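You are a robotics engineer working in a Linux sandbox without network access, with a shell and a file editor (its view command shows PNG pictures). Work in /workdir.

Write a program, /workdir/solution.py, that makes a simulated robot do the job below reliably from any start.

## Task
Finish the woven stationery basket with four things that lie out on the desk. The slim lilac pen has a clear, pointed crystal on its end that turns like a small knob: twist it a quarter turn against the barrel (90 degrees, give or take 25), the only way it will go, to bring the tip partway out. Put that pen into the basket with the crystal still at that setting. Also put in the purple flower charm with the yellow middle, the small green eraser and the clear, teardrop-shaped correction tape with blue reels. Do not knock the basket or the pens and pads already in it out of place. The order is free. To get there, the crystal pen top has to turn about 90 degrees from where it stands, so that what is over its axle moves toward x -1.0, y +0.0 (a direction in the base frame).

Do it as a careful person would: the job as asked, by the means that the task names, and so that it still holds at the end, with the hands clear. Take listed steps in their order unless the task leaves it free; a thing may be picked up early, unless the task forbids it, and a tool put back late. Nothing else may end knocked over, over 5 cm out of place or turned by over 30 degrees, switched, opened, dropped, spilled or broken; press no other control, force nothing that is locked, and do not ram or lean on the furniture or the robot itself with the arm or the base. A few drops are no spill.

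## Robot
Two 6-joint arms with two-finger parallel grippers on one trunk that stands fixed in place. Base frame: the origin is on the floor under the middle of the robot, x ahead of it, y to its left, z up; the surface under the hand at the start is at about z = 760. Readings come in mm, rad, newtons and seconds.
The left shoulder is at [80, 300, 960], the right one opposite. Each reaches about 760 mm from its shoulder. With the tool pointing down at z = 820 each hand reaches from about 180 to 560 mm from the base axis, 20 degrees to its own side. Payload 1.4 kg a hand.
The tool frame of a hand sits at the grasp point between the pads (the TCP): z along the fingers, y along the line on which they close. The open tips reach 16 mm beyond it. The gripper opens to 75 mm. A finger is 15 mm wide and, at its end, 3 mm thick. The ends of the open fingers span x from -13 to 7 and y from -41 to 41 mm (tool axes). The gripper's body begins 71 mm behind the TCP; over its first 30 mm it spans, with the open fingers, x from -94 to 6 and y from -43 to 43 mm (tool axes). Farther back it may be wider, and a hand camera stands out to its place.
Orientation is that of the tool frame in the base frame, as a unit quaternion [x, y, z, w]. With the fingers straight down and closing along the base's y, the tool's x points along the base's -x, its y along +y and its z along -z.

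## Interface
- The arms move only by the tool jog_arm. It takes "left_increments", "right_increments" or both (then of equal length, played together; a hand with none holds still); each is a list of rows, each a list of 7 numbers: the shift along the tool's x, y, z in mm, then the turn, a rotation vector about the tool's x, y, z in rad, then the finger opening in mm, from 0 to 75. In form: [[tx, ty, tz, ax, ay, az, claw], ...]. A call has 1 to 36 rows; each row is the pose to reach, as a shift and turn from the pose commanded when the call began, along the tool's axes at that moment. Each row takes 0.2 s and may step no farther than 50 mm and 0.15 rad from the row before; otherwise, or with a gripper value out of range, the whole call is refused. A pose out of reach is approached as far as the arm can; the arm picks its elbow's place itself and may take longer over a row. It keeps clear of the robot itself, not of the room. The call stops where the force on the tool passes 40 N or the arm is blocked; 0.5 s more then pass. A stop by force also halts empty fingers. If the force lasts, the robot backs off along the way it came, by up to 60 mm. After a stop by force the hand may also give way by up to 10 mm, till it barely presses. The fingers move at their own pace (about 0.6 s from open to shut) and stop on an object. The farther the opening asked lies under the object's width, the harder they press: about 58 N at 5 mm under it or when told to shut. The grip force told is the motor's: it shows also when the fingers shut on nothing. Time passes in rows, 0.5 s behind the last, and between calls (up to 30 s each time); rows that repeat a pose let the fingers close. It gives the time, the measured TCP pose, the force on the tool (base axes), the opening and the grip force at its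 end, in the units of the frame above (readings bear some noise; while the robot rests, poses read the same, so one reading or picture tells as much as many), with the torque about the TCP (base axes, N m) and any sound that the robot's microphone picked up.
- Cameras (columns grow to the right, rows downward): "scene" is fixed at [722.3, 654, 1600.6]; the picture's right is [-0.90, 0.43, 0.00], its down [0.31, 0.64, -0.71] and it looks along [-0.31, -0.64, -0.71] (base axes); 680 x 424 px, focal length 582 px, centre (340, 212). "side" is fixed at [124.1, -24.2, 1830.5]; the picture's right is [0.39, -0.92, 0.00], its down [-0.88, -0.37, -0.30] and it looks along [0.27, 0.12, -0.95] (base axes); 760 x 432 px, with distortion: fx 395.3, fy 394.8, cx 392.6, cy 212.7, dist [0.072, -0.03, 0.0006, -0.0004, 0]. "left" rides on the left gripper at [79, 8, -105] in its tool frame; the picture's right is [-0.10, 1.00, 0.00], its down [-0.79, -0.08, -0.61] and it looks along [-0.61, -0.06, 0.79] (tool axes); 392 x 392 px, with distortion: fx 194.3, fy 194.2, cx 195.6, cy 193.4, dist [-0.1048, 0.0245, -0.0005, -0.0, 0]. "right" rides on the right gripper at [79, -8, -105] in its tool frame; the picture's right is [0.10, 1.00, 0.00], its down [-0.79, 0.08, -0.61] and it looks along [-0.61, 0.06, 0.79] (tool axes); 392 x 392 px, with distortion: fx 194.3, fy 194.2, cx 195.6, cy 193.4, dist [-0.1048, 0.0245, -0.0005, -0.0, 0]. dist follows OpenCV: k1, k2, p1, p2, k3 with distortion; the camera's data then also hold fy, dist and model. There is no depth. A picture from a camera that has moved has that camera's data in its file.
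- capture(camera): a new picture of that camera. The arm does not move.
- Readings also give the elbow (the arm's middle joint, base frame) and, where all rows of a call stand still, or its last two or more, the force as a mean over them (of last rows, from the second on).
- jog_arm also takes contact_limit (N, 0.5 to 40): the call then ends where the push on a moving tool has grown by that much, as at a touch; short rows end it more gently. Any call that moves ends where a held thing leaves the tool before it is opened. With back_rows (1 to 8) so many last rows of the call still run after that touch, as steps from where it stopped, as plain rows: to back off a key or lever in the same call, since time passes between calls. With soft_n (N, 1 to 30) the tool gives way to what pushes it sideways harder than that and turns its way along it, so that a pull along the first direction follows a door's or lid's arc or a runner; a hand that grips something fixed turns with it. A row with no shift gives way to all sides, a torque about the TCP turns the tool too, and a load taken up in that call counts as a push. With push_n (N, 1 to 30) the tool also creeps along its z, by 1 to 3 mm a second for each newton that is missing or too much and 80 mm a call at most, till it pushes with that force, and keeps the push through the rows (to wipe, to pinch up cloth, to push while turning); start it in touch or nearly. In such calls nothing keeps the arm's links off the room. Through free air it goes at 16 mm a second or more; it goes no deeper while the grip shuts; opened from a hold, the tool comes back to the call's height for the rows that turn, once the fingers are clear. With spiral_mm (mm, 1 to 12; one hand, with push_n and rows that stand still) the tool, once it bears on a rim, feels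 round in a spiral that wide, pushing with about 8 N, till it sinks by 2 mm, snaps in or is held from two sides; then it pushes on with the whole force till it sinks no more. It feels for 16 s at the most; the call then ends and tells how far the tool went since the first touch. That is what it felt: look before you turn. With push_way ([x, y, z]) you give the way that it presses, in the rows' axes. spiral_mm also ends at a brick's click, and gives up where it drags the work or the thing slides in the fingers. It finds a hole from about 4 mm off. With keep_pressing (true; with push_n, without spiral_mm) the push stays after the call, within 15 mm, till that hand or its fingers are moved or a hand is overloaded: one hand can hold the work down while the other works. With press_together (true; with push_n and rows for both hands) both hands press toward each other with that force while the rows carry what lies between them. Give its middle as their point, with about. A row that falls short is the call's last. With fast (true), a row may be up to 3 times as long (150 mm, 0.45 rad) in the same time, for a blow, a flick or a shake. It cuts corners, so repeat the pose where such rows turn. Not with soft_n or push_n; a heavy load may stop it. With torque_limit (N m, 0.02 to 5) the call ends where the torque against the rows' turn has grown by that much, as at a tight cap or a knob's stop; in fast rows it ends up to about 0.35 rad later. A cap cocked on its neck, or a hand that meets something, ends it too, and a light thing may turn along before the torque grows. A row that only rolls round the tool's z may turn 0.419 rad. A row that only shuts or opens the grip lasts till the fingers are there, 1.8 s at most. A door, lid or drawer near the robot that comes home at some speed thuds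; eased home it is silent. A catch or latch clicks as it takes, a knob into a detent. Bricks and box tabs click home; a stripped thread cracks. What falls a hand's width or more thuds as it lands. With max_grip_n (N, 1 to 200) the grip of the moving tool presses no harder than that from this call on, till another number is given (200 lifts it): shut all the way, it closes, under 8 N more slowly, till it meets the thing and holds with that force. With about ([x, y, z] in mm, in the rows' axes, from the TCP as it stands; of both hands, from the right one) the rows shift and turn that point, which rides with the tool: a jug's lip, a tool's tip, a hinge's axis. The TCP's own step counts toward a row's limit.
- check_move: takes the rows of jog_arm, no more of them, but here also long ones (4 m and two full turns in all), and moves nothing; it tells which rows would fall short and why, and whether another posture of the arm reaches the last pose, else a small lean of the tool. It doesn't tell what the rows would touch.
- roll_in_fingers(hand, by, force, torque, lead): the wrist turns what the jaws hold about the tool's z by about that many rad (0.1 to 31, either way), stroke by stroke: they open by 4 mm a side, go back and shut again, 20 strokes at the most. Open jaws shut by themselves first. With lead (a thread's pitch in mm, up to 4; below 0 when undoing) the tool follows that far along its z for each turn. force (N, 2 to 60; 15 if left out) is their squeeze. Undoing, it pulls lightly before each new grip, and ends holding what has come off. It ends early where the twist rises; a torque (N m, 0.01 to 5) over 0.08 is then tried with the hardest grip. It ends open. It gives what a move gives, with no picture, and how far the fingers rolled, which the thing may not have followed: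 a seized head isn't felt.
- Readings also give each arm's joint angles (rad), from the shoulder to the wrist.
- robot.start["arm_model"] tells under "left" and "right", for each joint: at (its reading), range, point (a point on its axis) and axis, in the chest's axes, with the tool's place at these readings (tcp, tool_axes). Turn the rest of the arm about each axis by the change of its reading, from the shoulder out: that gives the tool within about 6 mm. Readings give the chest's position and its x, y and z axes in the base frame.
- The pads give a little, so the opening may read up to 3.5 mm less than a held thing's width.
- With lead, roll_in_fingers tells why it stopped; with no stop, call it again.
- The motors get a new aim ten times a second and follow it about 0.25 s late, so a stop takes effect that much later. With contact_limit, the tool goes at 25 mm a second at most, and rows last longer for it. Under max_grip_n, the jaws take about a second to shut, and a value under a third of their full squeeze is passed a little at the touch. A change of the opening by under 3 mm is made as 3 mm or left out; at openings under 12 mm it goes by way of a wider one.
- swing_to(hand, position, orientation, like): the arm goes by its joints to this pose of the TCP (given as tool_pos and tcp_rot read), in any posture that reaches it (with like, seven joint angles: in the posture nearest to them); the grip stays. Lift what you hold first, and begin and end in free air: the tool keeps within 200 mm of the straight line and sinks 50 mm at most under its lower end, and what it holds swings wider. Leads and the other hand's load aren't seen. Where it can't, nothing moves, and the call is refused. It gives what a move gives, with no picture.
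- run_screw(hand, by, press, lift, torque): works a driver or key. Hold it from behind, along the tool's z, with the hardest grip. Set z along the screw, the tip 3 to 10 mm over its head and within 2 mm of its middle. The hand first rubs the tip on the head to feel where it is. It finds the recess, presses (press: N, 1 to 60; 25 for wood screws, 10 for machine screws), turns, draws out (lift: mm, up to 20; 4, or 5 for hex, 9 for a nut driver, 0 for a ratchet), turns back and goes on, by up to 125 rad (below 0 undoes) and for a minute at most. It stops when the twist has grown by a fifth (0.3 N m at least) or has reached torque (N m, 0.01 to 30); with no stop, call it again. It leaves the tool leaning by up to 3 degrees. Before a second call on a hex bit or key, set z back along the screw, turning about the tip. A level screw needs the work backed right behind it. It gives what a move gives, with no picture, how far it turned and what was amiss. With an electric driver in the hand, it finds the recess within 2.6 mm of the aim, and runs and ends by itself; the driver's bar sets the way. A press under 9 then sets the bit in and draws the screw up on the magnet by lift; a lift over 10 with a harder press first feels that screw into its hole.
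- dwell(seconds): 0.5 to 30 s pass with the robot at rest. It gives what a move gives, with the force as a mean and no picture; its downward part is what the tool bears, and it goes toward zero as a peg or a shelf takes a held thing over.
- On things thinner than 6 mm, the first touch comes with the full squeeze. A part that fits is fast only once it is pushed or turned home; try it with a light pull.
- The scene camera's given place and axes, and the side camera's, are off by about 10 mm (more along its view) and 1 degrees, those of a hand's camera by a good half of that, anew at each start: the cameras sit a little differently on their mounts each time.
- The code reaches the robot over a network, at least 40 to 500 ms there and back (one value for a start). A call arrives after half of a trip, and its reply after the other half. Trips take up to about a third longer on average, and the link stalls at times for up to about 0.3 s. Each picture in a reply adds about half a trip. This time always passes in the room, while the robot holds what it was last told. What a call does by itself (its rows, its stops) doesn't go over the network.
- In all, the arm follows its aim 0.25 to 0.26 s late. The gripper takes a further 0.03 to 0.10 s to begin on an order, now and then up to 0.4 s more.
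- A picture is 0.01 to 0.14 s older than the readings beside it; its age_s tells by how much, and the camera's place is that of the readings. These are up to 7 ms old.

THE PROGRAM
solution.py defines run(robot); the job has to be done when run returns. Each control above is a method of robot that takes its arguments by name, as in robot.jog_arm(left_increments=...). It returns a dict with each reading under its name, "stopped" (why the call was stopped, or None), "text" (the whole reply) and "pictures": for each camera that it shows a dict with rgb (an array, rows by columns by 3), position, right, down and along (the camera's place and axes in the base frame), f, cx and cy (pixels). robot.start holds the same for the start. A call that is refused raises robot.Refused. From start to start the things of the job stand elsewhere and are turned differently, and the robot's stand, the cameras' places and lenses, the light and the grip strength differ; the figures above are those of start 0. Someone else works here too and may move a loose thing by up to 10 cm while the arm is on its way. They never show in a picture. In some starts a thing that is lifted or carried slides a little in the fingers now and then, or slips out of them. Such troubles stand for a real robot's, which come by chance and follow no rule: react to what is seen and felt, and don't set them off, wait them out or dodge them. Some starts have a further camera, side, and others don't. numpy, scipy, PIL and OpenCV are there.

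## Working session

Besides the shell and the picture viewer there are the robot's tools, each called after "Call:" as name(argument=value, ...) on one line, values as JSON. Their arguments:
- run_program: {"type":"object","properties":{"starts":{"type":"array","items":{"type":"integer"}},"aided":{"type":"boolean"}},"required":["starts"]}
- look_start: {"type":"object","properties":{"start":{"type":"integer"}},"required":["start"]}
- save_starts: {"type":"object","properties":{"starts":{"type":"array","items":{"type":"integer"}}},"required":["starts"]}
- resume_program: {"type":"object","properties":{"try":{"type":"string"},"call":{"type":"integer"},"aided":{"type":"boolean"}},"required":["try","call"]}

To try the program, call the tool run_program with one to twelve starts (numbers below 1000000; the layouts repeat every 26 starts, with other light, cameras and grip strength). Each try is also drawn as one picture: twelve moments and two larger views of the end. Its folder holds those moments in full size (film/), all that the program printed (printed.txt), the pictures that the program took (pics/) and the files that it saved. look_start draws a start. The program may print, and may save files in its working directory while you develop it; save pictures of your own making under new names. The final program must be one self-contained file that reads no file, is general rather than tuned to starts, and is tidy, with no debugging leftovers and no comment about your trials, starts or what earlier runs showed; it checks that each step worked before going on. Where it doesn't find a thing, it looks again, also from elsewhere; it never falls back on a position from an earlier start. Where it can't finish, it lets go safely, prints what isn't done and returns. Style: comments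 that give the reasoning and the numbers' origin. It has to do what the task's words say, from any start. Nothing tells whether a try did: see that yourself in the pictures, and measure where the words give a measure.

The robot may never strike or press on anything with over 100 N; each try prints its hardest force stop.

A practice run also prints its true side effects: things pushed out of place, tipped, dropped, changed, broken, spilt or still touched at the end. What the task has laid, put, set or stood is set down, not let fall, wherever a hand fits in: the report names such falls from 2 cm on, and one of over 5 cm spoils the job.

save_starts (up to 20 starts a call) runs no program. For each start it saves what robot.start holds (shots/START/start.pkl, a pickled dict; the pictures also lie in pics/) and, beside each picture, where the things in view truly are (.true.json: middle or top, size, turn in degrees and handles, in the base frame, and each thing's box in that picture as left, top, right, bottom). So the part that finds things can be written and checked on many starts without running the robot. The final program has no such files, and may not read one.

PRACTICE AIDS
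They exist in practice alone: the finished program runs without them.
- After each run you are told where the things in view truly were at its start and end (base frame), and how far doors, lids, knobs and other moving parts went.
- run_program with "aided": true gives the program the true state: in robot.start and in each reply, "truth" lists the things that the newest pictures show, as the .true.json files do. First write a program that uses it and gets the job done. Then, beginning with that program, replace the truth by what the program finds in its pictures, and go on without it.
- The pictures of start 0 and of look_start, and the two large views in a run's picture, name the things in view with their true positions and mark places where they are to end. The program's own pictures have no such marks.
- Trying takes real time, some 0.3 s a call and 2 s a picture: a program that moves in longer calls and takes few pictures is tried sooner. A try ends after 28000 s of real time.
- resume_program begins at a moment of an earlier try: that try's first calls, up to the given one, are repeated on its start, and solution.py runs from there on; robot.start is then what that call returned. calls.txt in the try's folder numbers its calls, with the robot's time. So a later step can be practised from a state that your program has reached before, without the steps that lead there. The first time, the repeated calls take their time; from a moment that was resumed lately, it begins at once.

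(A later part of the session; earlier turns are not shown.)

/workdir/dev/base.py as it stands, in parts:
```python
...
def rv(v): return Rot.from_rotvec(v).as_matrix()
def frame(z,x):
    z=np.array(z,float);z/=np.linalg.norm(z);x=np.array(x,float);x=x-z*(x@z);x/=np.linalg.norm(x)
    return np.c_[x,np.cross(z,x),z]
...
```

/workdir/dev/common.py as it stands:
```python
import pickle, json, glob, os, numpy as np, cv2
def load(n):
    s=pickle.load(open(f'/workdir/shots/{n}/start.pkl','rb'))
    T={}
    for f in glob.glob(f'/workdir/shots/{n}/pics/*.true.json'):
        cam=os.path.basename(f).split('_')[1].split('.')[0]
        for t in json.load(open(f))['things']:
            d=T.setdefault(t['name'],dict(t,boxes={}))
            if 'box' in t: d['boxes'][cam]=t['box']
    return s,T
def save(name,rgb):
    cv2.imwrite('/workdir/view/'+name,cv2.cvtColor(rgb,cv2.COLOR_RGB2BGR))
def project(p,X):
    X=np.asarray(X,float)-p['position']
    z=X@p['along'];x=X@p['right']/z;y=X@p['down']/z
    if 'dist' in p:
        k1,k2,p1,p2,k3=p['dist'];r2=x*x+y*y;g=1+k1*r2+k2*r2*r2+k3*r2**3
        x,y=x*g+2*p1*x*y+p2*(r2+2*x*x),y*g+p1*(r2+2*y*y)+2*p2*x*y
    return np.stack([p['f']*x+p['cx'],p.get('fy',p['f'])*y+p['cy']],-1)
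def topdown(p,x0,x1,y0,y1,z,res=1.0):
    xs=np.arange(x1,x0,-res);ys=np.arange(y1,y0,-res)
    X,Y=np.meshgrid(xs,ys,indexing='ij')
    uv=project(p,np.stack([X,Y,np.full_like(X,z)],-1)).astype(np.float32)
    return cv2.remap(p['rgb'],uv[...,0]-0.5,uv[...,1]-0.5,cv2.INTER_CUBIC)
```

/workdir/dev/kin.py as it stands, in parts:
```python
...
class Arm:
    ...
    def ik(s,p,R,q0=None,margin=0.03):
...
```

```bash
cd /workdir/dev; ls ../runs/003_start0 ../runs/003_start0/film; python3 -c "
from common import *; from kin import *
np.set_printoptions(precision=1,suppress=True)
for n in range(26):
    s,T=load(n);out=[]
    for c,names in (('left',['flower charm','marbled eraser']),('right',['correction tape supply reel','empty tape core'])):
        for k in names:
            t=T.get(k)
            if t and c in t['boxes']:
                b=np.array(t['boxes'][c])
                if b.min()>0 and b.max()<391:
                    m=(b[:2]+b[2:])/2; out.append((c[0],k[:6],m.tolist(),(m-project(s['pictures'][c],t['centre'])).round(1).tolist()))
    print(n,out)
s,T=load(0)
a=Arm(s,'left')
print('min tilt (outward) by radius from shoulder axis & z')
for z in (770,800,850,900,950,1000,1050):
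    row=[]
    for r in range(150,700,50):
        ok=[]
        for tilt in range(-60,95,5):
            t=np.radians(tilt)
            q,e=a.ik(np.array([60+r,300,z]),frame([np.sin(t),0,-np.cos(t)],[-np.cos(t),0,-np.sin(t)]))
            if e<1: ok.append(tilt)
        row.append(f'{r}:{ok[0]}..{ok[-1]}' if ok else f'{r}:-')
    print(z,' '.join(row))
"
```

```text
../runs/003_start0:
calls.txt
film
film.png
log.pkl
pics
printed.txt
solution.py

../runs/003_start0/film:
00_0s.png
01_1s.png
02_1s.png
03_8s.png
04_8s.png
05_15s.png
06_15s.png
07_22s.png
08_22s.png
09_28s.png
10_28s.png
11_31s.png
0 [('l', 'flower', [200.0, 38.0], [-9.4, 9.3]), ('r', 'correc', [300.5, 137.0], [-7.1, 3.3])]
1 [('l', 'flower', [44.0, 113.5], [-4.0, 7.8]), ('l', 'marble', [121.0, 118.5], [-1.4, 4.4]), ('r', 'correc', [152.5, 114.0], [-4.7, -8.3])]
2 [('l', 'flower', [46.5, 172.0], [-3.9, 11.7]), ('l', 'marble', [172.5, 103.0], [-9.8, 2.8]), ('r', 'correc', [133.0, 34.0], [2.5, 6.0])]
3 [('l', 'marble', [221.5, 199.5], [7.1, -7.5]), ('r', 'correc', [88.5, 147.0], [-1.0, -12.7])]
4 [('l', 'flower', [143.0, 133.0], [2.1, 2.0]), ('l', 'marble', [201.5, 93.5], [0.8, 0.1]), ('r', 'correc', [96.0, 29.0], [-4.9, -17.3])]
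5 [('l', 'flower', [60.5, 56.0], [-11.1, -1.1]), ('l', 'marble', [243.0, 100.5], [-7.8, -4.2]), ('r', 'correc', [184.0, 147.0], [-1.9, 1.5]), ('r', 'empty ', [167.0, 273.5], [-14.3, 3.2])]
6 [('l', 'marble', [173.5, 128.5], [0.8, -4.3]), ('r', 'correc', [111.5, 138.0], [2.8, 0.7]), ('r', 'empty ', [189.5, 264.0], [9.2, -6.9])]
7 [('l', 'marble', [100.5, 161.5], [-5.1, -7.6]), ('r', 'correc', [95.5, 75.5], [14.1, 3.3])]
8 [('l', 'flower', [35.0, 144.0], [3.5, 2.8]), ('l', 'marble', [255.0, 30.5], [1.0, -0.9])]
9 [('l', 'flower', [55.5, 125.5], [-7.1, -7.5]), ('l', 'marble', [237.5, 140.5], [-3.1, 5.5])]
10 [('l', 'flower', [92.5, 102.0], [-12.0, -8.5]), ('r', 'correc', [198.0, 201.5], [0.9, -3.8])]
11 [('l', 'flower', [104.5, 144.0], [-2.5, -6.3]), ('l', 'marble', [294.0, 182.5], [-4.5, -2.2]), ('r', 'correc', [141.0, 160.0], [0.4, 2.0])]
12 [('l', 'flower', [117.5, 56.5], [3.7, 5.7]), ('l', 'marble', [148.5, 193.0], [9.1, 0.0]), ('r', 'correc', [263.0, 178.5], [-6.7, -4.4])]
13 [('l', 'flower', [38.0, 148.5], [-4.0, 0.7]), ('l', 'marble', [124.5, 125.5], [-5.5, -2.4]), ('r', 'empty ', [161.0, 259.0], [1.7, 3.9])]
14 [('l', 'flower', [95.0, 159.0], [-5.7, -4.9]), ('l', 'marble', [192.5, 123.5], [1.1, 1.4]), ('r', 'correc', [300.0, 142.0], [-1.0, 7.0]), ('r', 'empty ', [176.5, 275.5], [-4.4, 6.4])]
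15 [('l', 'flower', [118.5, 148.0], [-4.2, -0.8]), ('r', 'empty ', [180.0, 264.5], [1.4, -6.9])]
16 [('l', 'flower', [38.5, 168.0], [0.4, -1.4]), ('l', 'marble', [160.0, 71.0], [-4.9, 2.9]), ('r', 'correc', [280.5, 174.0], [-2.7, 4.8])]
17 [('l', 'flower', [89.0, 101.5], [1.4, -1.5]), ('l', 'marble', [197.0, 202.5], [0.8, 6.1]), ('r', 'correc', [173.5, 218.0], [2.3, -0.5])]
18 [('l', 'flower', [239.5, 64.0], [0.3, 20.1])]
19 [('r', 'empty ', [177.0, 267.0], [-2.3, -3.1])]
20 [('l', 'flower', [80.5, 82.5], [18.9, -11.4]), ('l', 'marble', [82.5, 161.0], [9.3, -12.1]), ('r', 'correc', [42.0, 105.5], [-3.0, -8.9])]
21 [('l', 'marble', [69.5, 125.0], [-1.7, -4.8]), ('r', 'correc', [216.5, 111.0], [-6.8, -6.1]), ('r', 'empty ', [163.0, 253.0], [4.1, -2.7])]
22 [('l', 'marble', [121.5, 115.5], [-12.1, -2.8]), ('r', 'correc', [233.0, 174.5], [2.9, 8.7])]
23 [('r', 'correc', [179.5, 197.0], [8.8, -3.5])]
24 [('l', 'flower', [171.5, 194.5], [2.6, 4.4]), ('l', 'marble', [286.0, 56.0], [4.9, 6.1])]
25 [('l', 'marble', [167.5, 207.5], [2.8, -5.3]), ('r', 'empty ', [179.0, 277.5], [-0.4, 7.9])]
min tilt (outward) by radius from shoulder axis & z
770 150:-60..20 200:-60..30 250:-45..40 300:-35..55 350:-30..60 400:-20..65 450:-5..70 500:5..75 550:15..85 600:30..90 650:40..90
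800 150:-60..25 200:-55..35 250:-45..45 300:-35..60 350:-25..65 400:-15..70 450:-5..75 500:5..80 550:15..85 600:30..90 650:40..90
850 150:-60..40 200:-50..45 250:-40..50 300:-30..60 350:-20..75 400:-10..75 450:0..80 500:10..85 550:20..90 600:30..90 650:45..90
900 150:-45..50 200:-35..60 250:-30..60 300:-20..70 350:-15..80 400:-5..85 450:0..85 500:10..90 550:25..90 600:35..90 650:45..90
950 150:-25..55 200:-20..70 250:-15..75 300:-10..75 350:-5..90 400:0..90 450:10..90 500:20..90 550:30..90 600:40..90 650:50..90
1000 150:-5..65 200:-5..75 250:-5..85 300:0..90 350:5..90 400:10..90 450:15..90 500:25..90 550:35..90 600:45..90 650:55..90
1050 150:15..70 200:10..80 250:10..90 300:10..90 350:15..90 400:15..90 450:25..90 500:30..90 550:40..90 600:50..90 650:60..90
```

View /workdir/runs/003_start0/film.png

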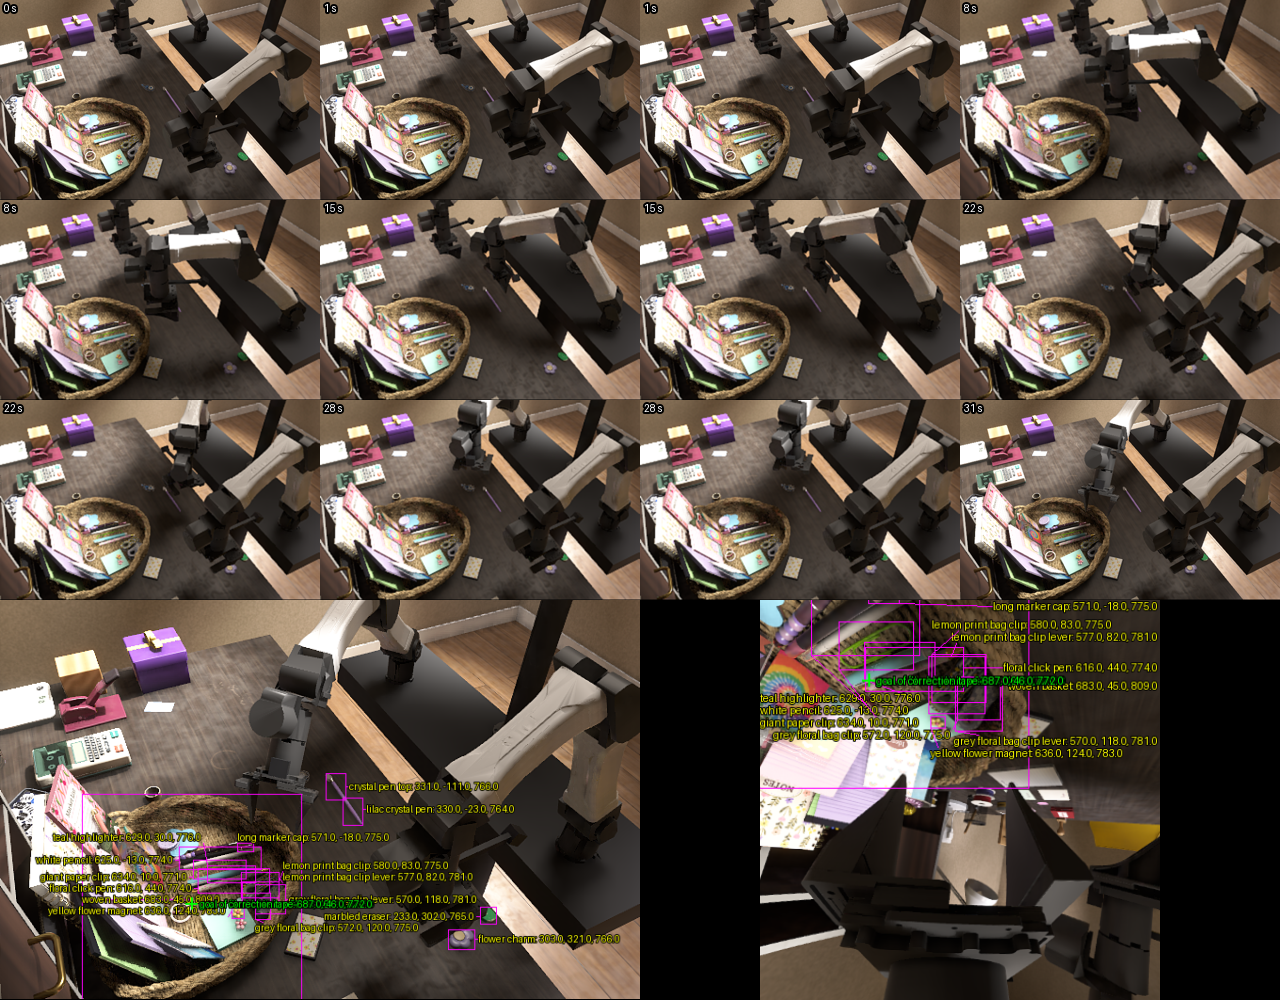

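```bash
cd /workdir; cat dev/kin.py > dev/base.py; cat >> dev/base.py <<'E'
import pickle, cv2
np.set_printoptions(precision=1,suppress=True,linewidth=200)
LOG=[]
class B:
    def __init__(s,robot):
        s.r=robot;s.last=robot.start;s.open={'left':75,'right':75}
        s.arm={h:Arm(robot.start,h) for h in ('left','right')}
        s.cmd={h:s.pose(h) for h in ('left','right')}
        LOG.append(('start',robot.start))
    def q(s,h): return np.array(s.last[h+'_joint angles'])[s.arm[h].use]
    def pose(s,h): return np.array(s.last[h+'_tool_pos']),Rot.from_quat(s.last[h+'_tcp_rot']).as_matrix()
    def note(s,tag,r,h):
        s.last={**s.last,**r}
        p,R=s.pose(h);cp,cR=s.cmd[h]
        qc,e=s.arm[h].ik(cp,cR,s.q(h))
        LOG.append((tag,dict(r,qc=qc,hand=h,cmd=s.cmd[h])))
        print(tag,h[0],'t',r.get('time_s'),p,'err',p-cp,'dq',(s.q(h)-qc)*1000,'F',s.last[h+'_force'],'w',s.last[h+'_grip_width'],s.last[h+'_gripper_force'],r.get('stopped'))
    def go(s,h,p,R=None,w=None,step=25,tag='go',hold=0,**kw):
        cp,cR=s.cmd[h];p=np.array(p,float);R=cR if R is None else R
        if w is not None: s.open[h]=w
        d=cR.T@(p-cp);a=Rot.from_matrix(cR.T@R).as_rotvec()
        n=int(max(1,np.ceil(np.linalg.norm(d)/step),np.ceil(np.linalg.norm(a)/0.12)))
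        rows=[[*(d*k/n),*(a*k/n),s.open[h]] for k in range(1,n+1)]
        q=s.q(h)
        for x in rows:
            q,e=s.arm[h].ik(cp+cR@x[:3],cR@rv(x[3:6]),q)
            if e>1: print('UNREACHABLE',tag,p,e);return
        rows+=[rows[-1]]*hold
        r=s.r.jog_arm(**{h+'_increments':[[float(v) for v in x] for x in rows]},**kw)
        s.cmd[h]=(p,R);s.note(tag,r,h);return r
    def swing(s,h,p,R):
        r=s.r.swing_to(hand=h,position=[float(v) for v in p],orientation=Rot.from_matrix(R).as_quat().tolist())
        s.cmd[h]=(np.array(p,float),R);s.note('swing',r,h)
    def cap(s,c,tag='cap'):
        r=s.r.capture(camera=c);LOG.append((tag,dict(s.last,**r)));return r
    def dump(s):
        pickle.dump(LOG,open('log.pkl','wb'))
def tilted(h,p,tilt,roll=0):
    d=np.array(p[:2])-[60,300 if h=='left' else -300];d=d/np.linalg.norm(d);t=np.radians(tilt)
    return frame([d[0]*np.sin(t),d[1]*np.sin(t),-np.cos(t)],[-d[0]*np.cos(t),-d[1]*np.cos(t),-np.sin(t)])@rv([0,0,np.radians(roll)])
E
cat dev/base.py > solution.py; cat >> solution.py <<'E'
def run(robot):
    b=B(robot)
    try:
        L='left';R='right'
        def view(h,p,tilt,roll=0,**k):
            b.go(h,p,tilted(h,p,tilt,roll),**k); b.cap(h)
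        b.swing(L,[400,300,900],frame([0,0,-1],[-1,0,0]))
        b.swing(R,[400,-300,900],frame([0,0,-1],[-1,0,0]))
        view(L,[480,150,950],30)
        view(L,[600,80,950],50)
        view(L,[600,60,900],45,-90)
        view(L,[450,100,900],15)
        b.go(L,[330,-10,860],frame([0,0,-1],[0,1,0]));b.cap(L)
        b.go(L,[330,-10,810],w=30,hold=2);b.cap(L)
        b.go(L,[330,-60,790],w=30);b.cap(L)
        b.go(L,[330,-10,850],w=0,hold=3);b.cap(L)
        b.go(L,[350,150,850])
        b.go(L,[350,150,800])
        for z in range(796,750,-4): b.go(L,[350,150,z],tag='dn')
        b.cap(L)
        b.go(L,[350,150,800])
        r=b.go(L,[350,150,750],step=5,contact_limit=4,tag='touch'); print(r['text'])
        b.swing(L,[350,150,850],frame([0,0,-1],[0,1,0]))
        for d in ([2,0,0],[2,0,0],[2,0,0],[2,0,0],[-2,0,0],[-2,0,0],[-2,0,0],[-2,0,0],[0,0,2],[0,0,2],[0,0,2],[0,0,2],[0,0,-3],[0,0,-3],[0,0,-3],[0,0,-3],[0,0,-3],[0,0,-3]):
            b.go(L,b.cmd[L][0]+d,tag='small')
        b.go(L,[400,300,900],frame([0,0,-1],[-1,0,0]),w=75)
        b.go(R,[330,-30,860],frame([0,0,-1],[0,-1,0]));b.cap(R)
        b.go(R,[330,-30,800],w=30,hold=2);b.cap(R)
        b.go(R,[330,-80,790],w=30,hold=2);b.cap(R)
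        b.go(R,[330,-80,850],w=0,hold=3);b.cap(R)
        view(R,[420,-170,800],0,w=75)
        view(R,[450,-100,900],15)
        view(R,[560,-30,950],50)
        view(R,[600,-30,900],45,90)
    finally: b.dump()
E
```

```text
(no output)
```

Call:
run_program(starts=[0], aided=true)

```text
start 0: the program ran to its end; ended at 83 s after 71 calls; force stops 0; side effects: none; picture: runs/004_start0/film.png
truly, at the start (base frame, mm): lilac crystal pen middle [330.0, -23.0, 764.0], turned 0.0 degrees; crystal pen top middle [331.0, -111.0, 766.0], turned to 0.0 degrees (shut 0.0, open 180.0); woven basket middle [683.0, 45.0, 809.0], turned -90.0 degrees; flower charm middle [303.0, 321.0, 766.0], turned -164.0 degrees; marbled eraser middle [233.0, 302.0, 765.0], turned -163.0 degrees; correction tape middle [397.0, -177.0, 766.0], turned -134.0 degrees; correction tape takeup reel middle [398.0, -179.0, 765.0], turned to 0.0 degrees (shut 0.0, open 360.0); correction tape supply reel middle [385.0, -166.0, 765.0], turned to 0.0 degrees (shut 0.0, open 360.0); floral pocket mirror middle [541.0, 205.0, 765.0], turned -130.0 degrees; order pad middle [585.0, 390.0, 764.0], turned -86.0 degrees; grey floral bag clip lever middle [570.0, 118.0, 781.0], turned to -0.0 degrees (shut 0.0, open 20.0); grey floral bag clip middle [572.0, 120.0, 775.0], turned -55.0 degrees; lemon print bag clip lever middle [577.0, 82.0, 781.0], turned to -0.0 degrees (shut 0.0, open 20.0); pink flower magnet middle [638.0, 148.0, 783.0], turned -90.0 degrees; lemon print bag clip middle [580.0, 83.0, 775.0], turned -69.0 degrees; cream note card middle [540.0, 540.0, 761.0], turned -90.0 degrees
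truly, at the end (base frame, mm): lilac crystal pen middle [328.0, -23.0, 764.0], turned 1.0 degrees; crystal pen top middle [329.0, -111.0, 766.0], turned to -0.0 degrees (shut 0.0, open 180.0); woven basket middle [683.0, 45.0, 809.0], turned -90.0 degrees; flower charm middle [303.0, 321.0, 766.0], turned -164.0 degrees; marbled eraser middle [233.0, 302.0, 765.0], turned -163.0 degrees; correction tape middle [397.0, -177.0, 766.0], turned -134.0 degrees; long marker cap middle [571.0, -18.0, 775.0], turned 83.0 degrees; white pencil middle [625.0, -13.0, 774.0], turned 83.0 degrees; black twin marker middle [636.0, -26.0, 775.0], turned 83.0 degrees; teal highlighter middle [629.0, 30.0, 776.0], turned 82.0 degrees; giant paper clip middle [634.0, 10.0, 771.0], turned -90.0 degrees; beaded pen middle [655.0, -42.0, 775.0], turned 85.0 degrees; floral click pen middle [616.0, 44.0, 774.0], turned 85.0 degrees; teal highlighter cap middle [677.0, 24.0, 776.0], turned 82.0 degrees; flower sticky note pad middle [684.0, -88.0, 772.0], turned -90.0 degrees; lemon print bag clip lever middle [577.0, 82.0, 781.0], turned to -0.0 degrees (shut 0.0, open 20.0)
truly, parts that move: crystal pen top turns from 0 (shut) to 180 (open) degrees: 0 at the start, 0 to 0 on the way, -0 at the end; correction tape takeup reel turns from 0 (shut) to 360 (open) degrees: 0 at the start, 0 to 0 on the way, 0 at the end; correction tape supply reel turns from 0 (shut) to 360 (open) degrees: 0 at the start, 0 to 0 on the way, 0 at the end; grey floral bag clip lever turns from 0 (shut) to 20 (open) degrees: -0 at the start, -0 to -0 on the way, -0 at the end; lemon print bag clip lever turns from 0 (shut) to 20 (open) degrees: -0 at the start, -0 to -0 on the way, -0 at the end
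-3.5  8.3 -1.3 -0.6  0.3 -4.7] F [4.6, -1.9, 0.1] w 0.0 40.0 None
small l t 49.7 [350.4 151.5 848.9] err [ 0.4  1.5 -3.1] dq [-3.5  8.7  2.5 -5.8  0.3 -4.7] F [1.9, -1.5, -0.9] w 0.0 40.4 None
small l t 50.6 [350.2 151.4 849.7] err [ 0.2  1.4 -4.3] dq [-3.5  8.1  6.4 -9.1  0.3 -4.7] F [1.5, -1.1, -0.9] w 0.0 41.0 None
small l t 51.5 [348.4 152.6 850.4] err [-1.6  2.6 -5.6] dq [-3.5 11.3 10.7 -8.5  0.3 -4.7] F [0.4, -0.6, -1.4] w 0.0 40.4 None
small l t 52.5 [347.7 152.  852.5] err [-2.3  2.  -5.5] dq [ -1.5   7.5  12.8 -11.9   0.3  -2.7] F [1.3, 0.9, -1.5] w 0.0 40.7 None
small l t 53.4 [348.1 151.9 852.3] err [-1.9  1.9 -2.7] dq [-1.5  4.7  6.6 -2.9  0.3 -2.7] F [0.2, 0.7, -0.5] w 0.0 40.8 None
small l t 54.2 [349.8 150.9 852. ] err [-0.2  0.9  0. ] dq [-1.5 -0.3  2.6 -0.9  0.3 -2.7] F [1.1, -0.3, -0.4] w 0.0 40.4 None
small l t 55.1 [350.9 150.5 850.8] err [0.9 0.5 1.8] dq [-1.5 -5.4 -1.3  2.1  0.2 -2.7] F [0.6, 0.3, 1.2] w 0.0 40.4 None
small l t 56.0 [351.8 150.  849.6] err [1.8 0.  3.6] dq [ -1.5 -10.4  -2.2   0.    0.2  -2.7] F [0.7, -0.7, 1.5] w 0.0 40.0 None
small l t 56.9 [351.5 149.6 847.6] err [ 1.5 -0.4  4.6] dq [ -1.5 -12.7  -2.9   3.    0.2  -1.7] F [-0.2, 1.3, 1.2] w 0.0 40.7 None
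small l t 57.8 [352.1 149.7 844.3] err [ 2.1 -0.3  4.3] dq [ -1.5 -12.1  -1.3  -0.1   0.2  -1.7] F [-0.5, 0.0, 3.1] w 0.0 40.6 None
go l t 61.3 [399.4 299.9 900.1] err [-0.6 -0.1  0.1] dq [ 1.8 -7.7 10.5 -7.4  2.2 -5.1] F [-5.7, -0.9, -1.3] w 74.8 0.0 None
go r t 64.8 [327.1 -32.  858.2] err [-2.9 -2.  -1.8] dq [  1.6 -10.5  25.  -14.1   0.1   3.4] F [-4.7, -6.2, -0.2] w 75.0 0.1 None
go r t 66.8 [329.7 -28.9 801. ] err [-0.3  1.1  1. ] dq [ 1.6 -7.7  6.7 -6.6 -1.9  0.4] F [-0.3, 0.0, 1.2] w 29.7 0.1 None
go r t 68.8 [327.1 -80.1 784. ] err [-2.9 -0.1 -6. ] dq [ 6.1 17.3 -1.2 -2.7  0.1  4.8] F [2.0, 2.8, -0.6] w 29.7 0.1 None
go r t 71.0 [326.2 -82.8 841.6] err [-3.8 -2.8 -8.4] dq [  3.1   9.3  25.3 -18.2   2.1  -1.2] F [-0.6, 1.2, -1.6] w 0.0 44.6 None
go r t 74.3 [ 417.6 -170.7  799.1] err [-2.4 -0.7 -0.9] dq [  4.6  -9.5  19.1 -11.1   7.1 -11.8] F [-5.3, -1.1, 0.1] w 74.5 0.1 None
go r t 76.5 [ 447.4 -101.8  889.1] err [ -2.6  -1.8 -10.9] dq [  1.3  12.   24.5 -18.3   3.2  -2.8] F [-3.1, -1.5, -2.6] w 74.5 0.1 None
go r t 78.7 [559.2 -30.2 951.4] err [-0.8 -0.2  1.4] dq [ 2.  -4.9  4.  -0.1  3.2 -2.9] F [5.1, 2.6, 1.5] w 74.5 0.1 None
go r t 82.5 [598.3 -27.9 904.9] err [-1.7  2.1  4.9] dq [  6.7 -11.6   5.2  -0.8   7.9 -14.8] F [1.2, -0.2, 2.3] w 74.5 0.1 None
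```

```bash
cd /workdir/dev; head -62 ../runs/004_start0/printed.txt | cut -c1-170; cat >> common.py <<'E'
def sheet(ims,name,cols=4,scale=1.25,labels=None):
    out=[]
    for i,im in enumerate(ims):
        im=cv2.resize(im,None,fx=scale,fy=scale,interpolation=cv2.INTER_CUBIC) if scale!=1 else im.copy()
        cv2.putText(im,str(labels[i] if labels else i),(4,16),0,0.5,(255,255,0),1); out.append(im)
    H=max(i.shape[0] for i in out);W=max(i.shape[1] for i in out)
    out=[np.pad(i,((0,H-i.shape[0]),(0,W-i.shape[1]),(0,0))) for i in out]
    while len(out)%cols: out.append(out[0]*0)
    save(name,np.vstack([np.hstack(out[i:i+cols]) for i in range(0,len(out),cols)]))
E
python3 -c "
from common import *
L=pickle.load(open('../runs/004_start0/log.pkl','rb'))
ims=[list(r['pictures'].values())[0]['rgb'] for t,r in L if t=='cap']
sheet(ims,'a.png',5,1)
"; ls ../runs/004_start0/pics | head
```

```text
swing l t 0.9 [398.7 299.6 897.9] err [-1.3 -0.4 -2.1] dq [ 1.8  0.3  7.6 -4.5 -1.8 -3.1] F [-3.7, 0.0, -1.2] w 75.0 0.1 None
swing r t 1.8 [ 398.5 -299.9  896.4] err [-1.5  0.1 -3.6] dq [ 3.1  2.2 12.6 -9.3  5.1 -2.9] F [0.9, -0.2, -1.7] w 75.0 0.0 None
go l t 4.1 [476.3 152.  941.9] err [-3.7  2.  -8.1] dq [-4.1 11.2  7.   8.8 -4.8  3. ] F [-0.1, 0.8, -2.9] w 75.0 0.0 None
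go l t 6.3 [598.7  83.3 952.6] err [-1.3  3.3  2.6] dq [-5.  -8.7  2.2 11.5  0.2  1.9] F [-8.6, 4.2, -2.0] w 75.0 0.0 None
go l t 9.9 [601.4  59.  907.4] err [ 1.4 -1.   7.4] dq [ 2.5 -9.7 -9.6  9.9  7.8 -4.1] F [-1.3, -0.3, 2.5] w 75.0 0.1 None
go l t 13.9 [452.4  99.  895.4] err [ 2.4 -1.  -4.6] dq [ -2.9  19.1 -12.7   0.6  -4.7   3. ] F [7.8, -3.6, 0.6] w 75.0 0.0 None
go l t 16.9 [330.2 -10.7 863. ] err [ 0.2 -0.7  3. ] dq [-1.2 -8.9  3.4 -3.  -4.7  2.7] F [-4.3, 5.2, -0.7] w 75.0 0.0 None
go l t 18.7 [330.8 -12.  815.4] err [ 0.8 -2.   5.4] dq [-1.2 -8.1 -8.2  7.6 -4.7  3.7] F [-0.4, 0.8, 1.2] w 30.4 0.0 None
go l t 20.2 [331.3 -60.  793.7] err [1.3 0.  3.7] dq [ -4.6 -11.9   3.2   0.2  -4.8  -2.7] F [-6.7, 9.5, 0.7] w 30.4 0.1 None
go l t 22.8 [328.5 -12.1 844.3] err [-1.5 -2.1 -5.7] dq [  3.8  18.9 -10.9   0.2  -4.8   7.6] F [1.6, -3.3, -1.3] w 0.0 40.5 None
go l t 25.2 [349.1 150.5 848.4] err [-0.9  0.5 -1.6] dq [ -1.5  12.2 -10.2  12.3  -1.7   2.3] F [3.8, -3.5, -0.4] w 0.0 40.3 None
go l t 26.3 [351.2 148.8 803.8] err [ 1.2 -1.2  3.8] dq [ 0.5 -7.6 -5.9  7.9 -1.7  4.3] F [0.0, -0.2, 2.1] w 0.0 40.3 None
dn l t 27.2 [351.5 148.8 800.1] err [ 1.5 -1.2  4.1] dq [ 0.5 -6.9 -8.6 11.8 -1.7  4.3] F [-0.5, -1.0, 1.0] w 0.0 40.6 None
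dn l t 28.1 [351.8 148.5 796.1] err [ 1.8 -1.5  4.1] dq [  0.5  -7.2 -11.2  11.8  -1.7   4.3] F [0.8, -0.9, 1.4] w 0.0 40.5 None
dn l t 29.0 [351.9 148.5 792.1] err [ 1.9 -1.5  4.1] dq [  0.5  -5.9 -10.4  11.7  -1.7   4.3] F [-0.4, -0.5, 1.3] w 0.0 39.8 None
dn l t 29.9 [351.8 147.8 788. ] err [ 1.8 -2.2  4. ] dq [  2.5  -5.7 -11.4  11.4  -1.7   4.3] F [2.2, -1.3, 0.3] w 0.0 39.9 None
dn l t 30.8 [351.9 148.4 784.3] err [ 1.9 -1.6  4.3] dq [  0.5  -6.6 -11.2  13.2  -1.7   4.3] F [1.5, -2.6, 1.4] w 0.0 40.0 None
dn l t 31.7 [352.  147.8 780. ] err [ 2.  -2.2  4. ] dq [  0.5  -4.7 -11.8  10.8  -1.7   5.3] F [0.0, 0.6, 1.6] w 0.0 40.2 None
dn l t 32.6 [352.1 147.9 776.9] err [ 2.1 -2.1  4.9] dq [  0.5  -8.  -11.1  12.4  -1.7   4.3] F [0.1, -0.6, 3.8] w 0.0 40.1 None
dn l t 33.5 [352.3 148.1 776.6] err [ 2.3 -1.9  8.6] dq [  0.5 -18.5 -14.1  26.1  -1.7   4.3] F [-1.2, 1.4, 5.3] w 0.0 40.0 None
dn l t 34.4 [352.3 148.  776.4] err [ 2.3 -2.  12.4] dq [  0.5 -27.1 -17.   37.5  -1.7   4.3] F [-1.8, 0.5, 7.3] w 0.0 40.7 None
dn l t 35.3 [352.1 147.9 775.7] err [ 2.1 -2.1 15.7] dq [  0.5 -37.8 -19.6  48.8  -1.7   5.3] F [-2.5, 0.4, 10.3] w 0.0 40.2 None
dn l t 36.2 [352.1 147.9 775.4] err [ 2.1 -2.1 19.4] dq [  0.5 -47.7 -21.9  62.1   0.3   5.3] F [-4.1, 0.8, 13.3] w 0.0 40.4 None
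dn l t 37.1 [352.1 148.1 775. ] err [ 2.1 -1.9 23. ] dq [  0.5 -56.8 -24.   74.2   0.3   5.3] F [-4.1, 2.5, 15.9] w 0.0 40.8 None
go l t 38.4 [344.5 153.8 794.1] err [-5.5  3.8 -5.9] dq [ 0.5 15.3  8.2  4.9  0.3  4.3] F [1.3, -0.1, -2.7] w 0.0 40.0 None
touch l t 40.6 [351.5 147.9 777.1] err [ 1.5 -2.1 27.1] dq [  2.5 -69.3 -24.   87.8   0.3   4.3] F [3.9, -3.1, 0.2] w 0.0 40.4 stopped in row 8 (left hand): the force on 
time_s: 40.6
left_tool_pos: [351.5, 147.9, 777.1]
left_tcp_rot: [0.707, 0.707, 0.001, 0.003]
left_force: [3.9, -3.1, 0.2]
left_torque: [-0.04, 0.05, 0.01]
left_grip_width: 0.0
left_gripper_force: 40.4
left_joint angles: [0.592, 0.56, 0.0, 1.97, 0.606, 1.571, -0.977]
left_elbow: [193.1, 211.0, 1184.0]
right_tool_pos: [399.9, -299.9, 897.6]
right_tcp_rot: [-0.003, 1.0, -0.003, 0.001]
right_force: [-0.2, 0.2, 0.1]
right_torque: [-0.02, -0.02, 0.02]
right_grip_width: 75.0
right_gripper_force: 0.0
right_joint angles: [0.003, 0.464, 0.0, 1.58, 1.096, 1.576, -0.003]
right_elbow: [198.0, -300.2, 1195.9]
left joints allow a turn about the tool's z of: [1.047, -3.142]
chest position: [-0.1, -0.0, 960.0]
chest axes: [[1.0, 0.0, 0.0], [0.0, 1.0, 0.0], [0.0, 0.0, 1.0]]
stopped in row 8 (left hand): the force on the tool changed by as much as was asked; the commanded pose now lies on the row's line, as far along as the tool got
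swing l t 41.6 [348.6 150.5 846.6] err [-1.4  0.5 -3.4] dq [ 0.5  5.4  7.5 -8.5  0.2  0.3] F [1.0, -0.3, -2.2] w 0.0 40.4 None
small l t 42.5 [350.3 150.5 847.4] err [-1.7  0.5 -2.6] dq [  1.6  -0.2  11.7 -10.    0.2   3.5] F [-2.0, 0.4, -1.1] w 0.0 41.2 None
small l t 43.4 [352.6 149.4 849.7] err [-1.4 -0.6 -0.3] dq [ 2.8 -5.9  8.1 -6.7  0.3  4.6] F [-3.0, 0.9, 0.3] w 0.0 41.0 None
small l t 44.3 [354.3 149.8 850.4] err [-1.7 -0.2  0.4] dq [  2.9 -10.6  14.4  -9.3   0.3   4.8] F [-3.6, 1.1, -1.0] w 0.0 40.4 None
small l t 45.2 [356.9 149.6 851.7] err [-1.1 -0.4  1.7] dq [  2.  -14.3  12.8  -9.    0.3   3.8] F [-3.9, 1.1, 0.2] w 0.0 40.4 None
small l t 46.1 [356.7 149.1 851.8] err [ 0.7 -0.9  1.8] dq [ 0.9 -8.6  4.5 -6.4  0.3  2.7] F [-1.4, 0.3, 0.6] w 0.0 40.2 None
small l t 47.0 [355.6 149.2 851.3] err [ 1.6 -0.8  1.3] dq [-0.2 -3.  -1.8 -3.8  0.2 -0.4] F [1.5, -0.9, 0.2] w 0.0 40.2 None
small l t 47.9 [353.4 149.9 849.9] err [ 1.4 -0.1 -0.1] dq [-1.3  2.6 -3.1 -1.2  0.3 -3.5] F [2.0, -2.1, 0.2] w 0.0 41.0 None
small l t 48.8 [350.4 150.9 848.1] err [ 0.4  0.9 -1.9] dq [-3.5  8.3 -1.3 -0.6  0.3 -4.7] F [4.6, -1.9, 0.1] w 0.0 40.0 None
small l t 49.7 [350.4 151.5 848.9] err [ 0.4  1.5 -3.1] dq [-3.5  8.7  2.5 -5.8  0.3 -4.7] F [1.9, -1.5, -0.9] w 0.0 40.4 None
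small l t 50.6 [350.2 151.4 849.7] err [ 0.2  1.4 -4.3] dq [-3.5  8.1  6.4 -9.1  0.3 -4.7] F [1.5, -1.1, -0.9] w 0.0 41.0 None
small l t 51.5 [348.4 152.6 850.4] err [-1.6  2.6 -5.6] dq [-3.5 11.3 10.7 -8.5  0.3 -4.7] F [0.4, -0.6, -1.4] w 0.0 40.4 None
small l t 52.5 [347.7 152.  852.5] err [-2.3  2.  -5.5] dq [ -1.5   7.5  12.8 -11.9   0.3  -2.7] F [1.3, 0.9, -1.5] w 0.0 40.7 None
small l t 53.4 [348.1 151.9 852.3] err [-1.9  1.9 -2.7] dq [-1.5  4.7  6.6 -2.9  0.3 -2.7] F [0.2, 0.7, -0.5] w 0.0 40.8 None
small l t 54.2 [349.8 150.9 852. ] err [-0.2  0.9  0. ] dq [-1.5 -0.3  2.6 -0.9  0.3 -2.7] F [1.1, -0.3, -0.4] w 0.0 40.4 None
000_left.json
000_left.png
000_right.json
000_right.png
000_scene.json
000_scene.png
000_side.json
000_side.png
004_left.json
004_left.png
```

View /workdir/view/a.png

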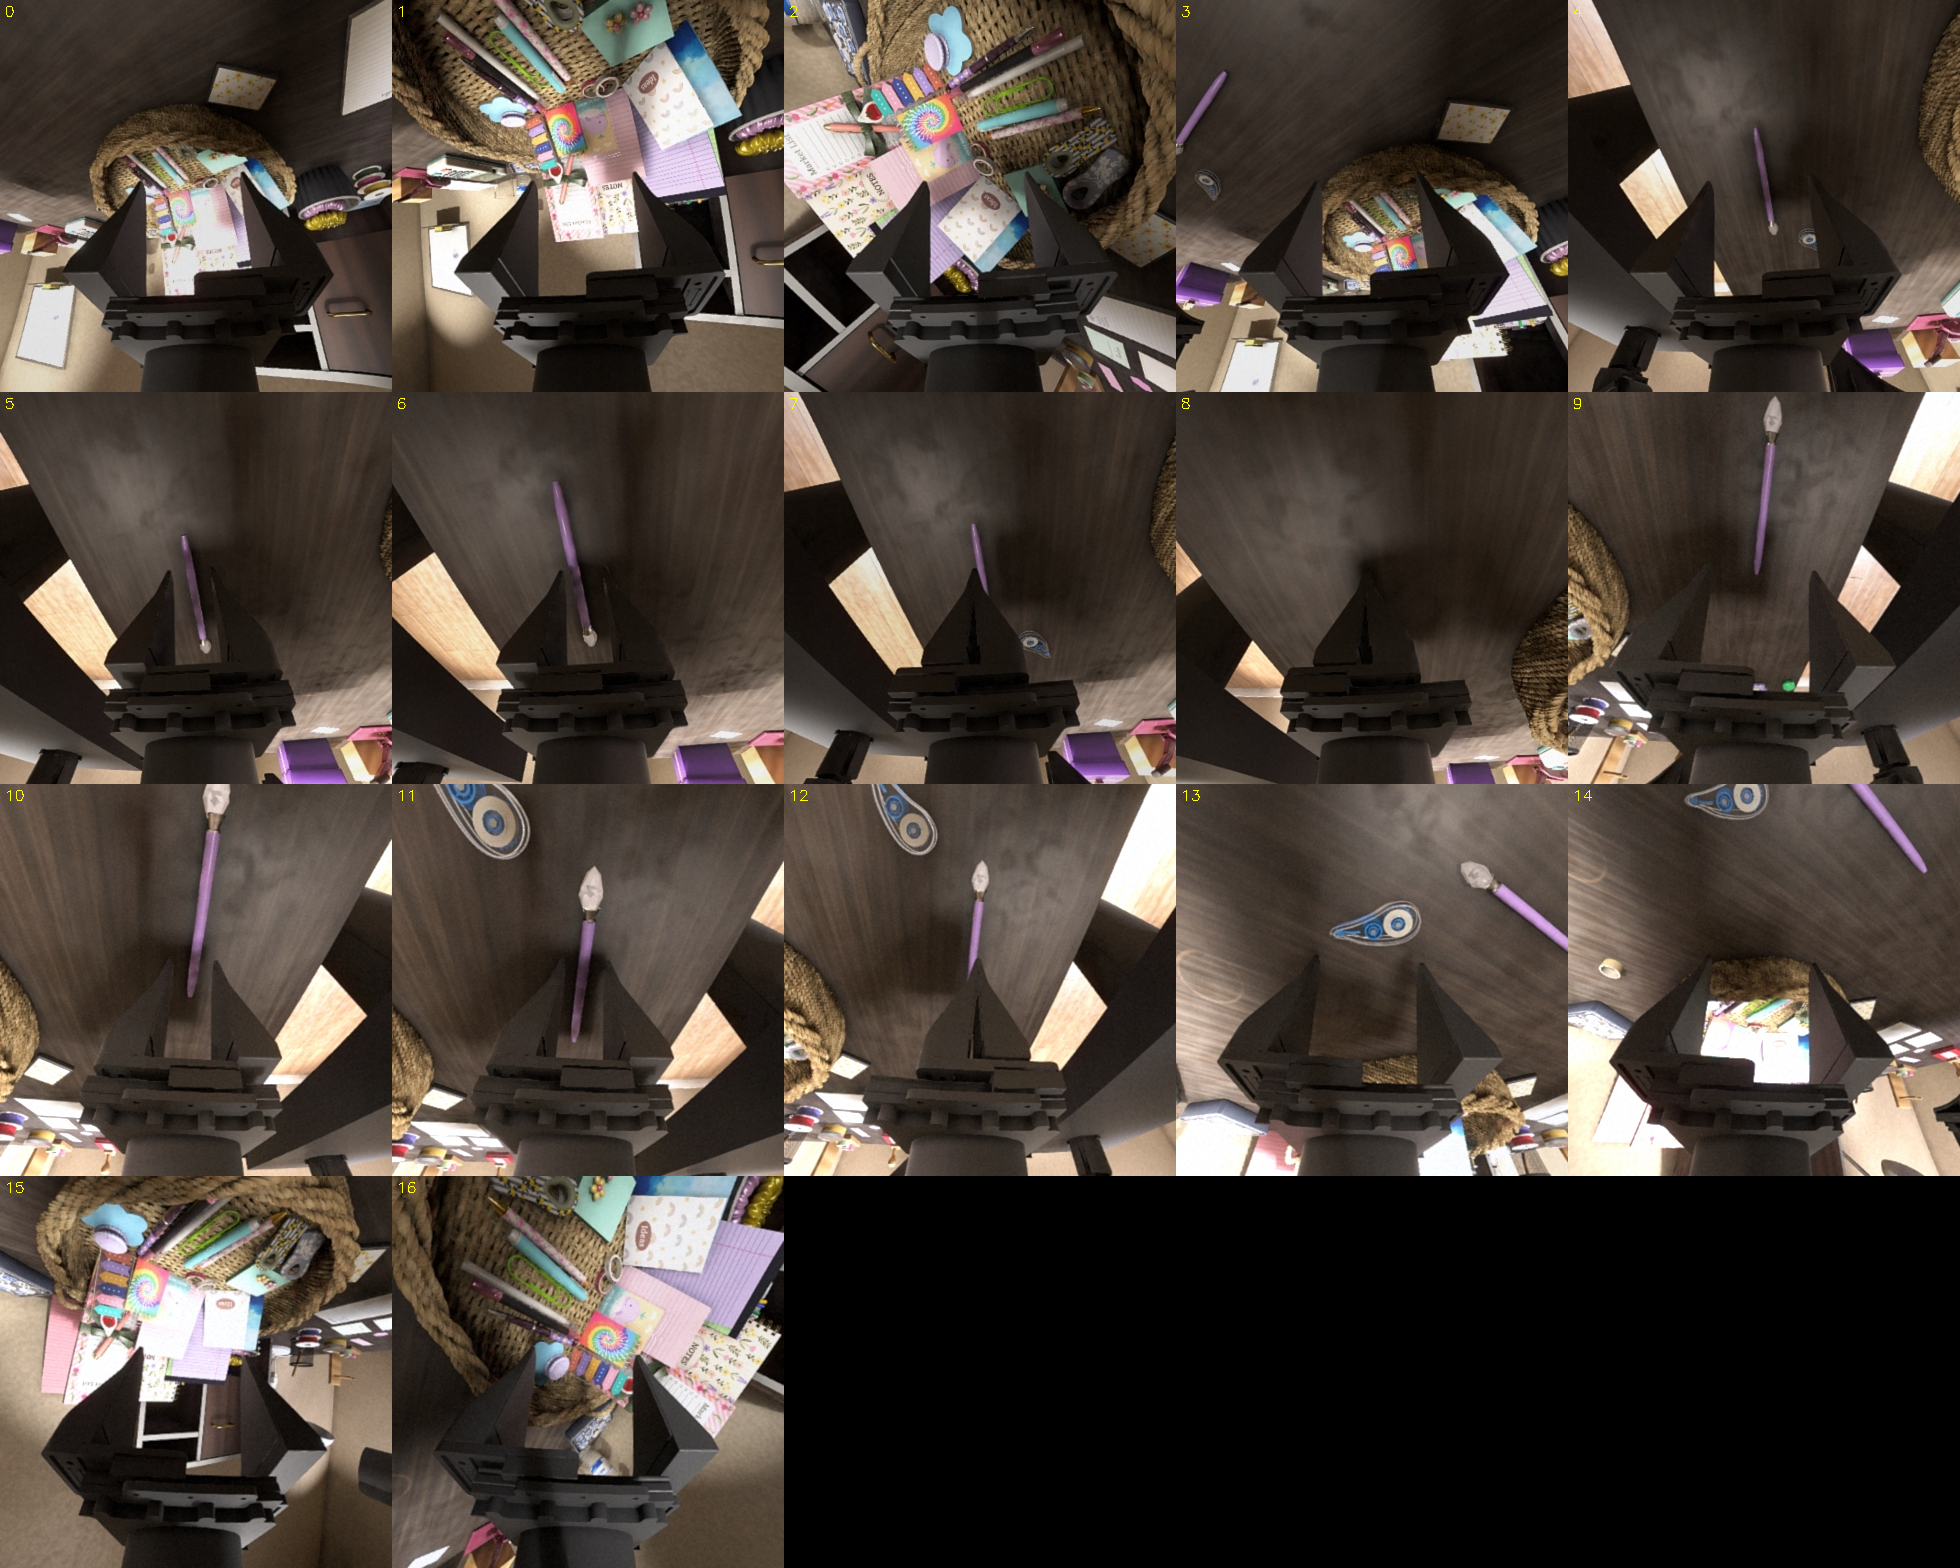

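```bash
cd /workdir/dev; python3 -c "
from common import *
L=pickle.load(open('../runs/004_start0/log.pkl','rb'))
C=[r for t,r in L if t=='cap']
ims=[]
for i in (9,10,11,13):
    r=C[i];im=list(r['pictures'].values())[0]['rgb']
    print([(t['name'],t.get('box')) for t in r['truth'] if 'crystal' in t['name']])
    im=cv2.resize(im[0:260,140:260] if i!=13 else im[0:260,140:392],None,fx=3,fy=3,interpolation=cv2.INTER_CUBIC)
    ims.append(im)
save('a.png',np.hstack(ims))
"
```

```text
[('lilac crystal pen', None), ('crystal pen top', None)]
[('lilac crystal pen', None), ('crystal pen top', None)]
[('lilac crystal pen', None), ('crystal pen top', None)]
[('lilac crystal pen', None), ('crystal pen top', None)]
```

View /workdir/view/a.png

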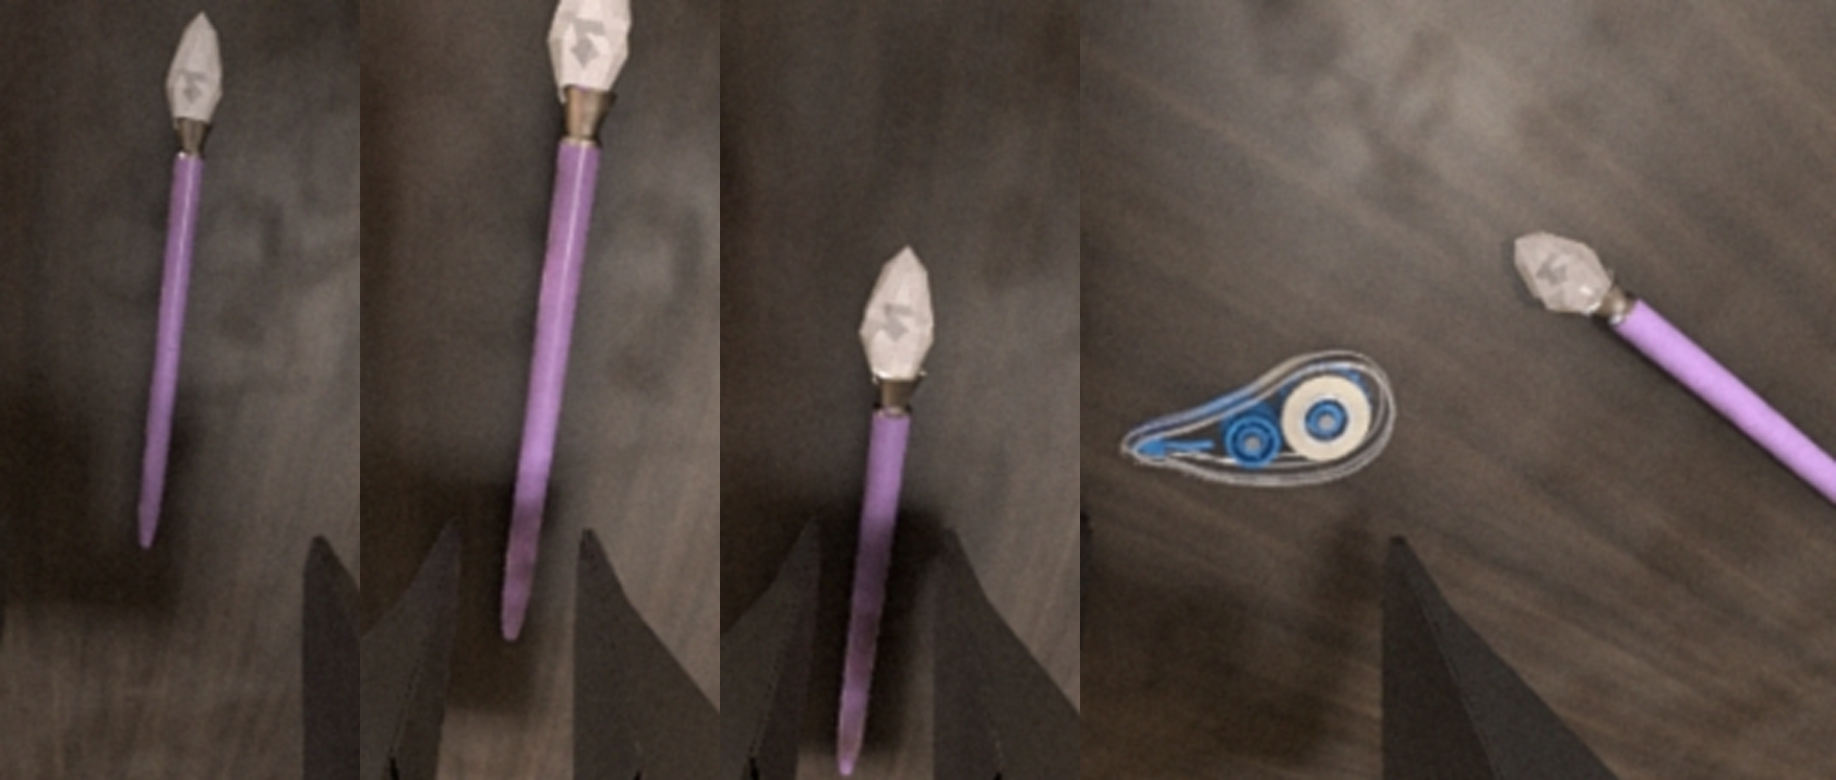

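```bash
cd /workdir/dev; python3 -c "
from common import *; from kin import *
ims=[]
for n in range(0,26,2):
    s,T=load(n)
    for c in ('left','right'):
        p=s['pictures'][c];R=Rot.from_quat(s[c+'_tcp_rot']).as_matrix();t=np.array(s[c+'_tool_pos'])
        uv=project(p,[t+R@[x,y,16] for x in (-3,7) for y in (-39,39)])
        im=cv2.resize(p['rgb'][150:230,110:280],None,fx=2,fy=2,interpolation=cv2.INTER_CUBIC)
        im=np.clip(im*1.8,0,255).astype(np.uint8)
        for u in uv: cv2.circle(im,(int((u[0]-110)*2),int((u[1]-150)*2)),2,(255,0,0),-1)
        ims.append(im)
        if n==0: print(R.T@(p['position']-t),R.T@p['right'],R.T@p['down'],R.T@p['along'],uv)
sheet(ims[:24],'a.png',4,1)
"
```

```text
[  79.4156555     7.21185967 -105.19335883] [-0.09531141  0.99539583  0.00229964] [-0.78664619 -0.0739233  -0.61294124] [-0.60994806 -0.06025086  0.7900985 ] [[146.49575733 185.56959629]
 [248.77655852 177.62138562]
 [143.19648566 174.63326023]
 [249.70874769 165.99114601]]
[  79.26243963   -8.13529306 -105.068419  ] [0.09918301 0.99508406 0.00391618] [-0.78651971  0.08076986 -0.61227977] [-0.60962456  0.05762876  0.79069376] [[144.23538736 177.45580439]
 [246.5082934  186.1022545 ]
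 [143.43423032 165.81350103]
 [249.93511645 175.17921292]]
```

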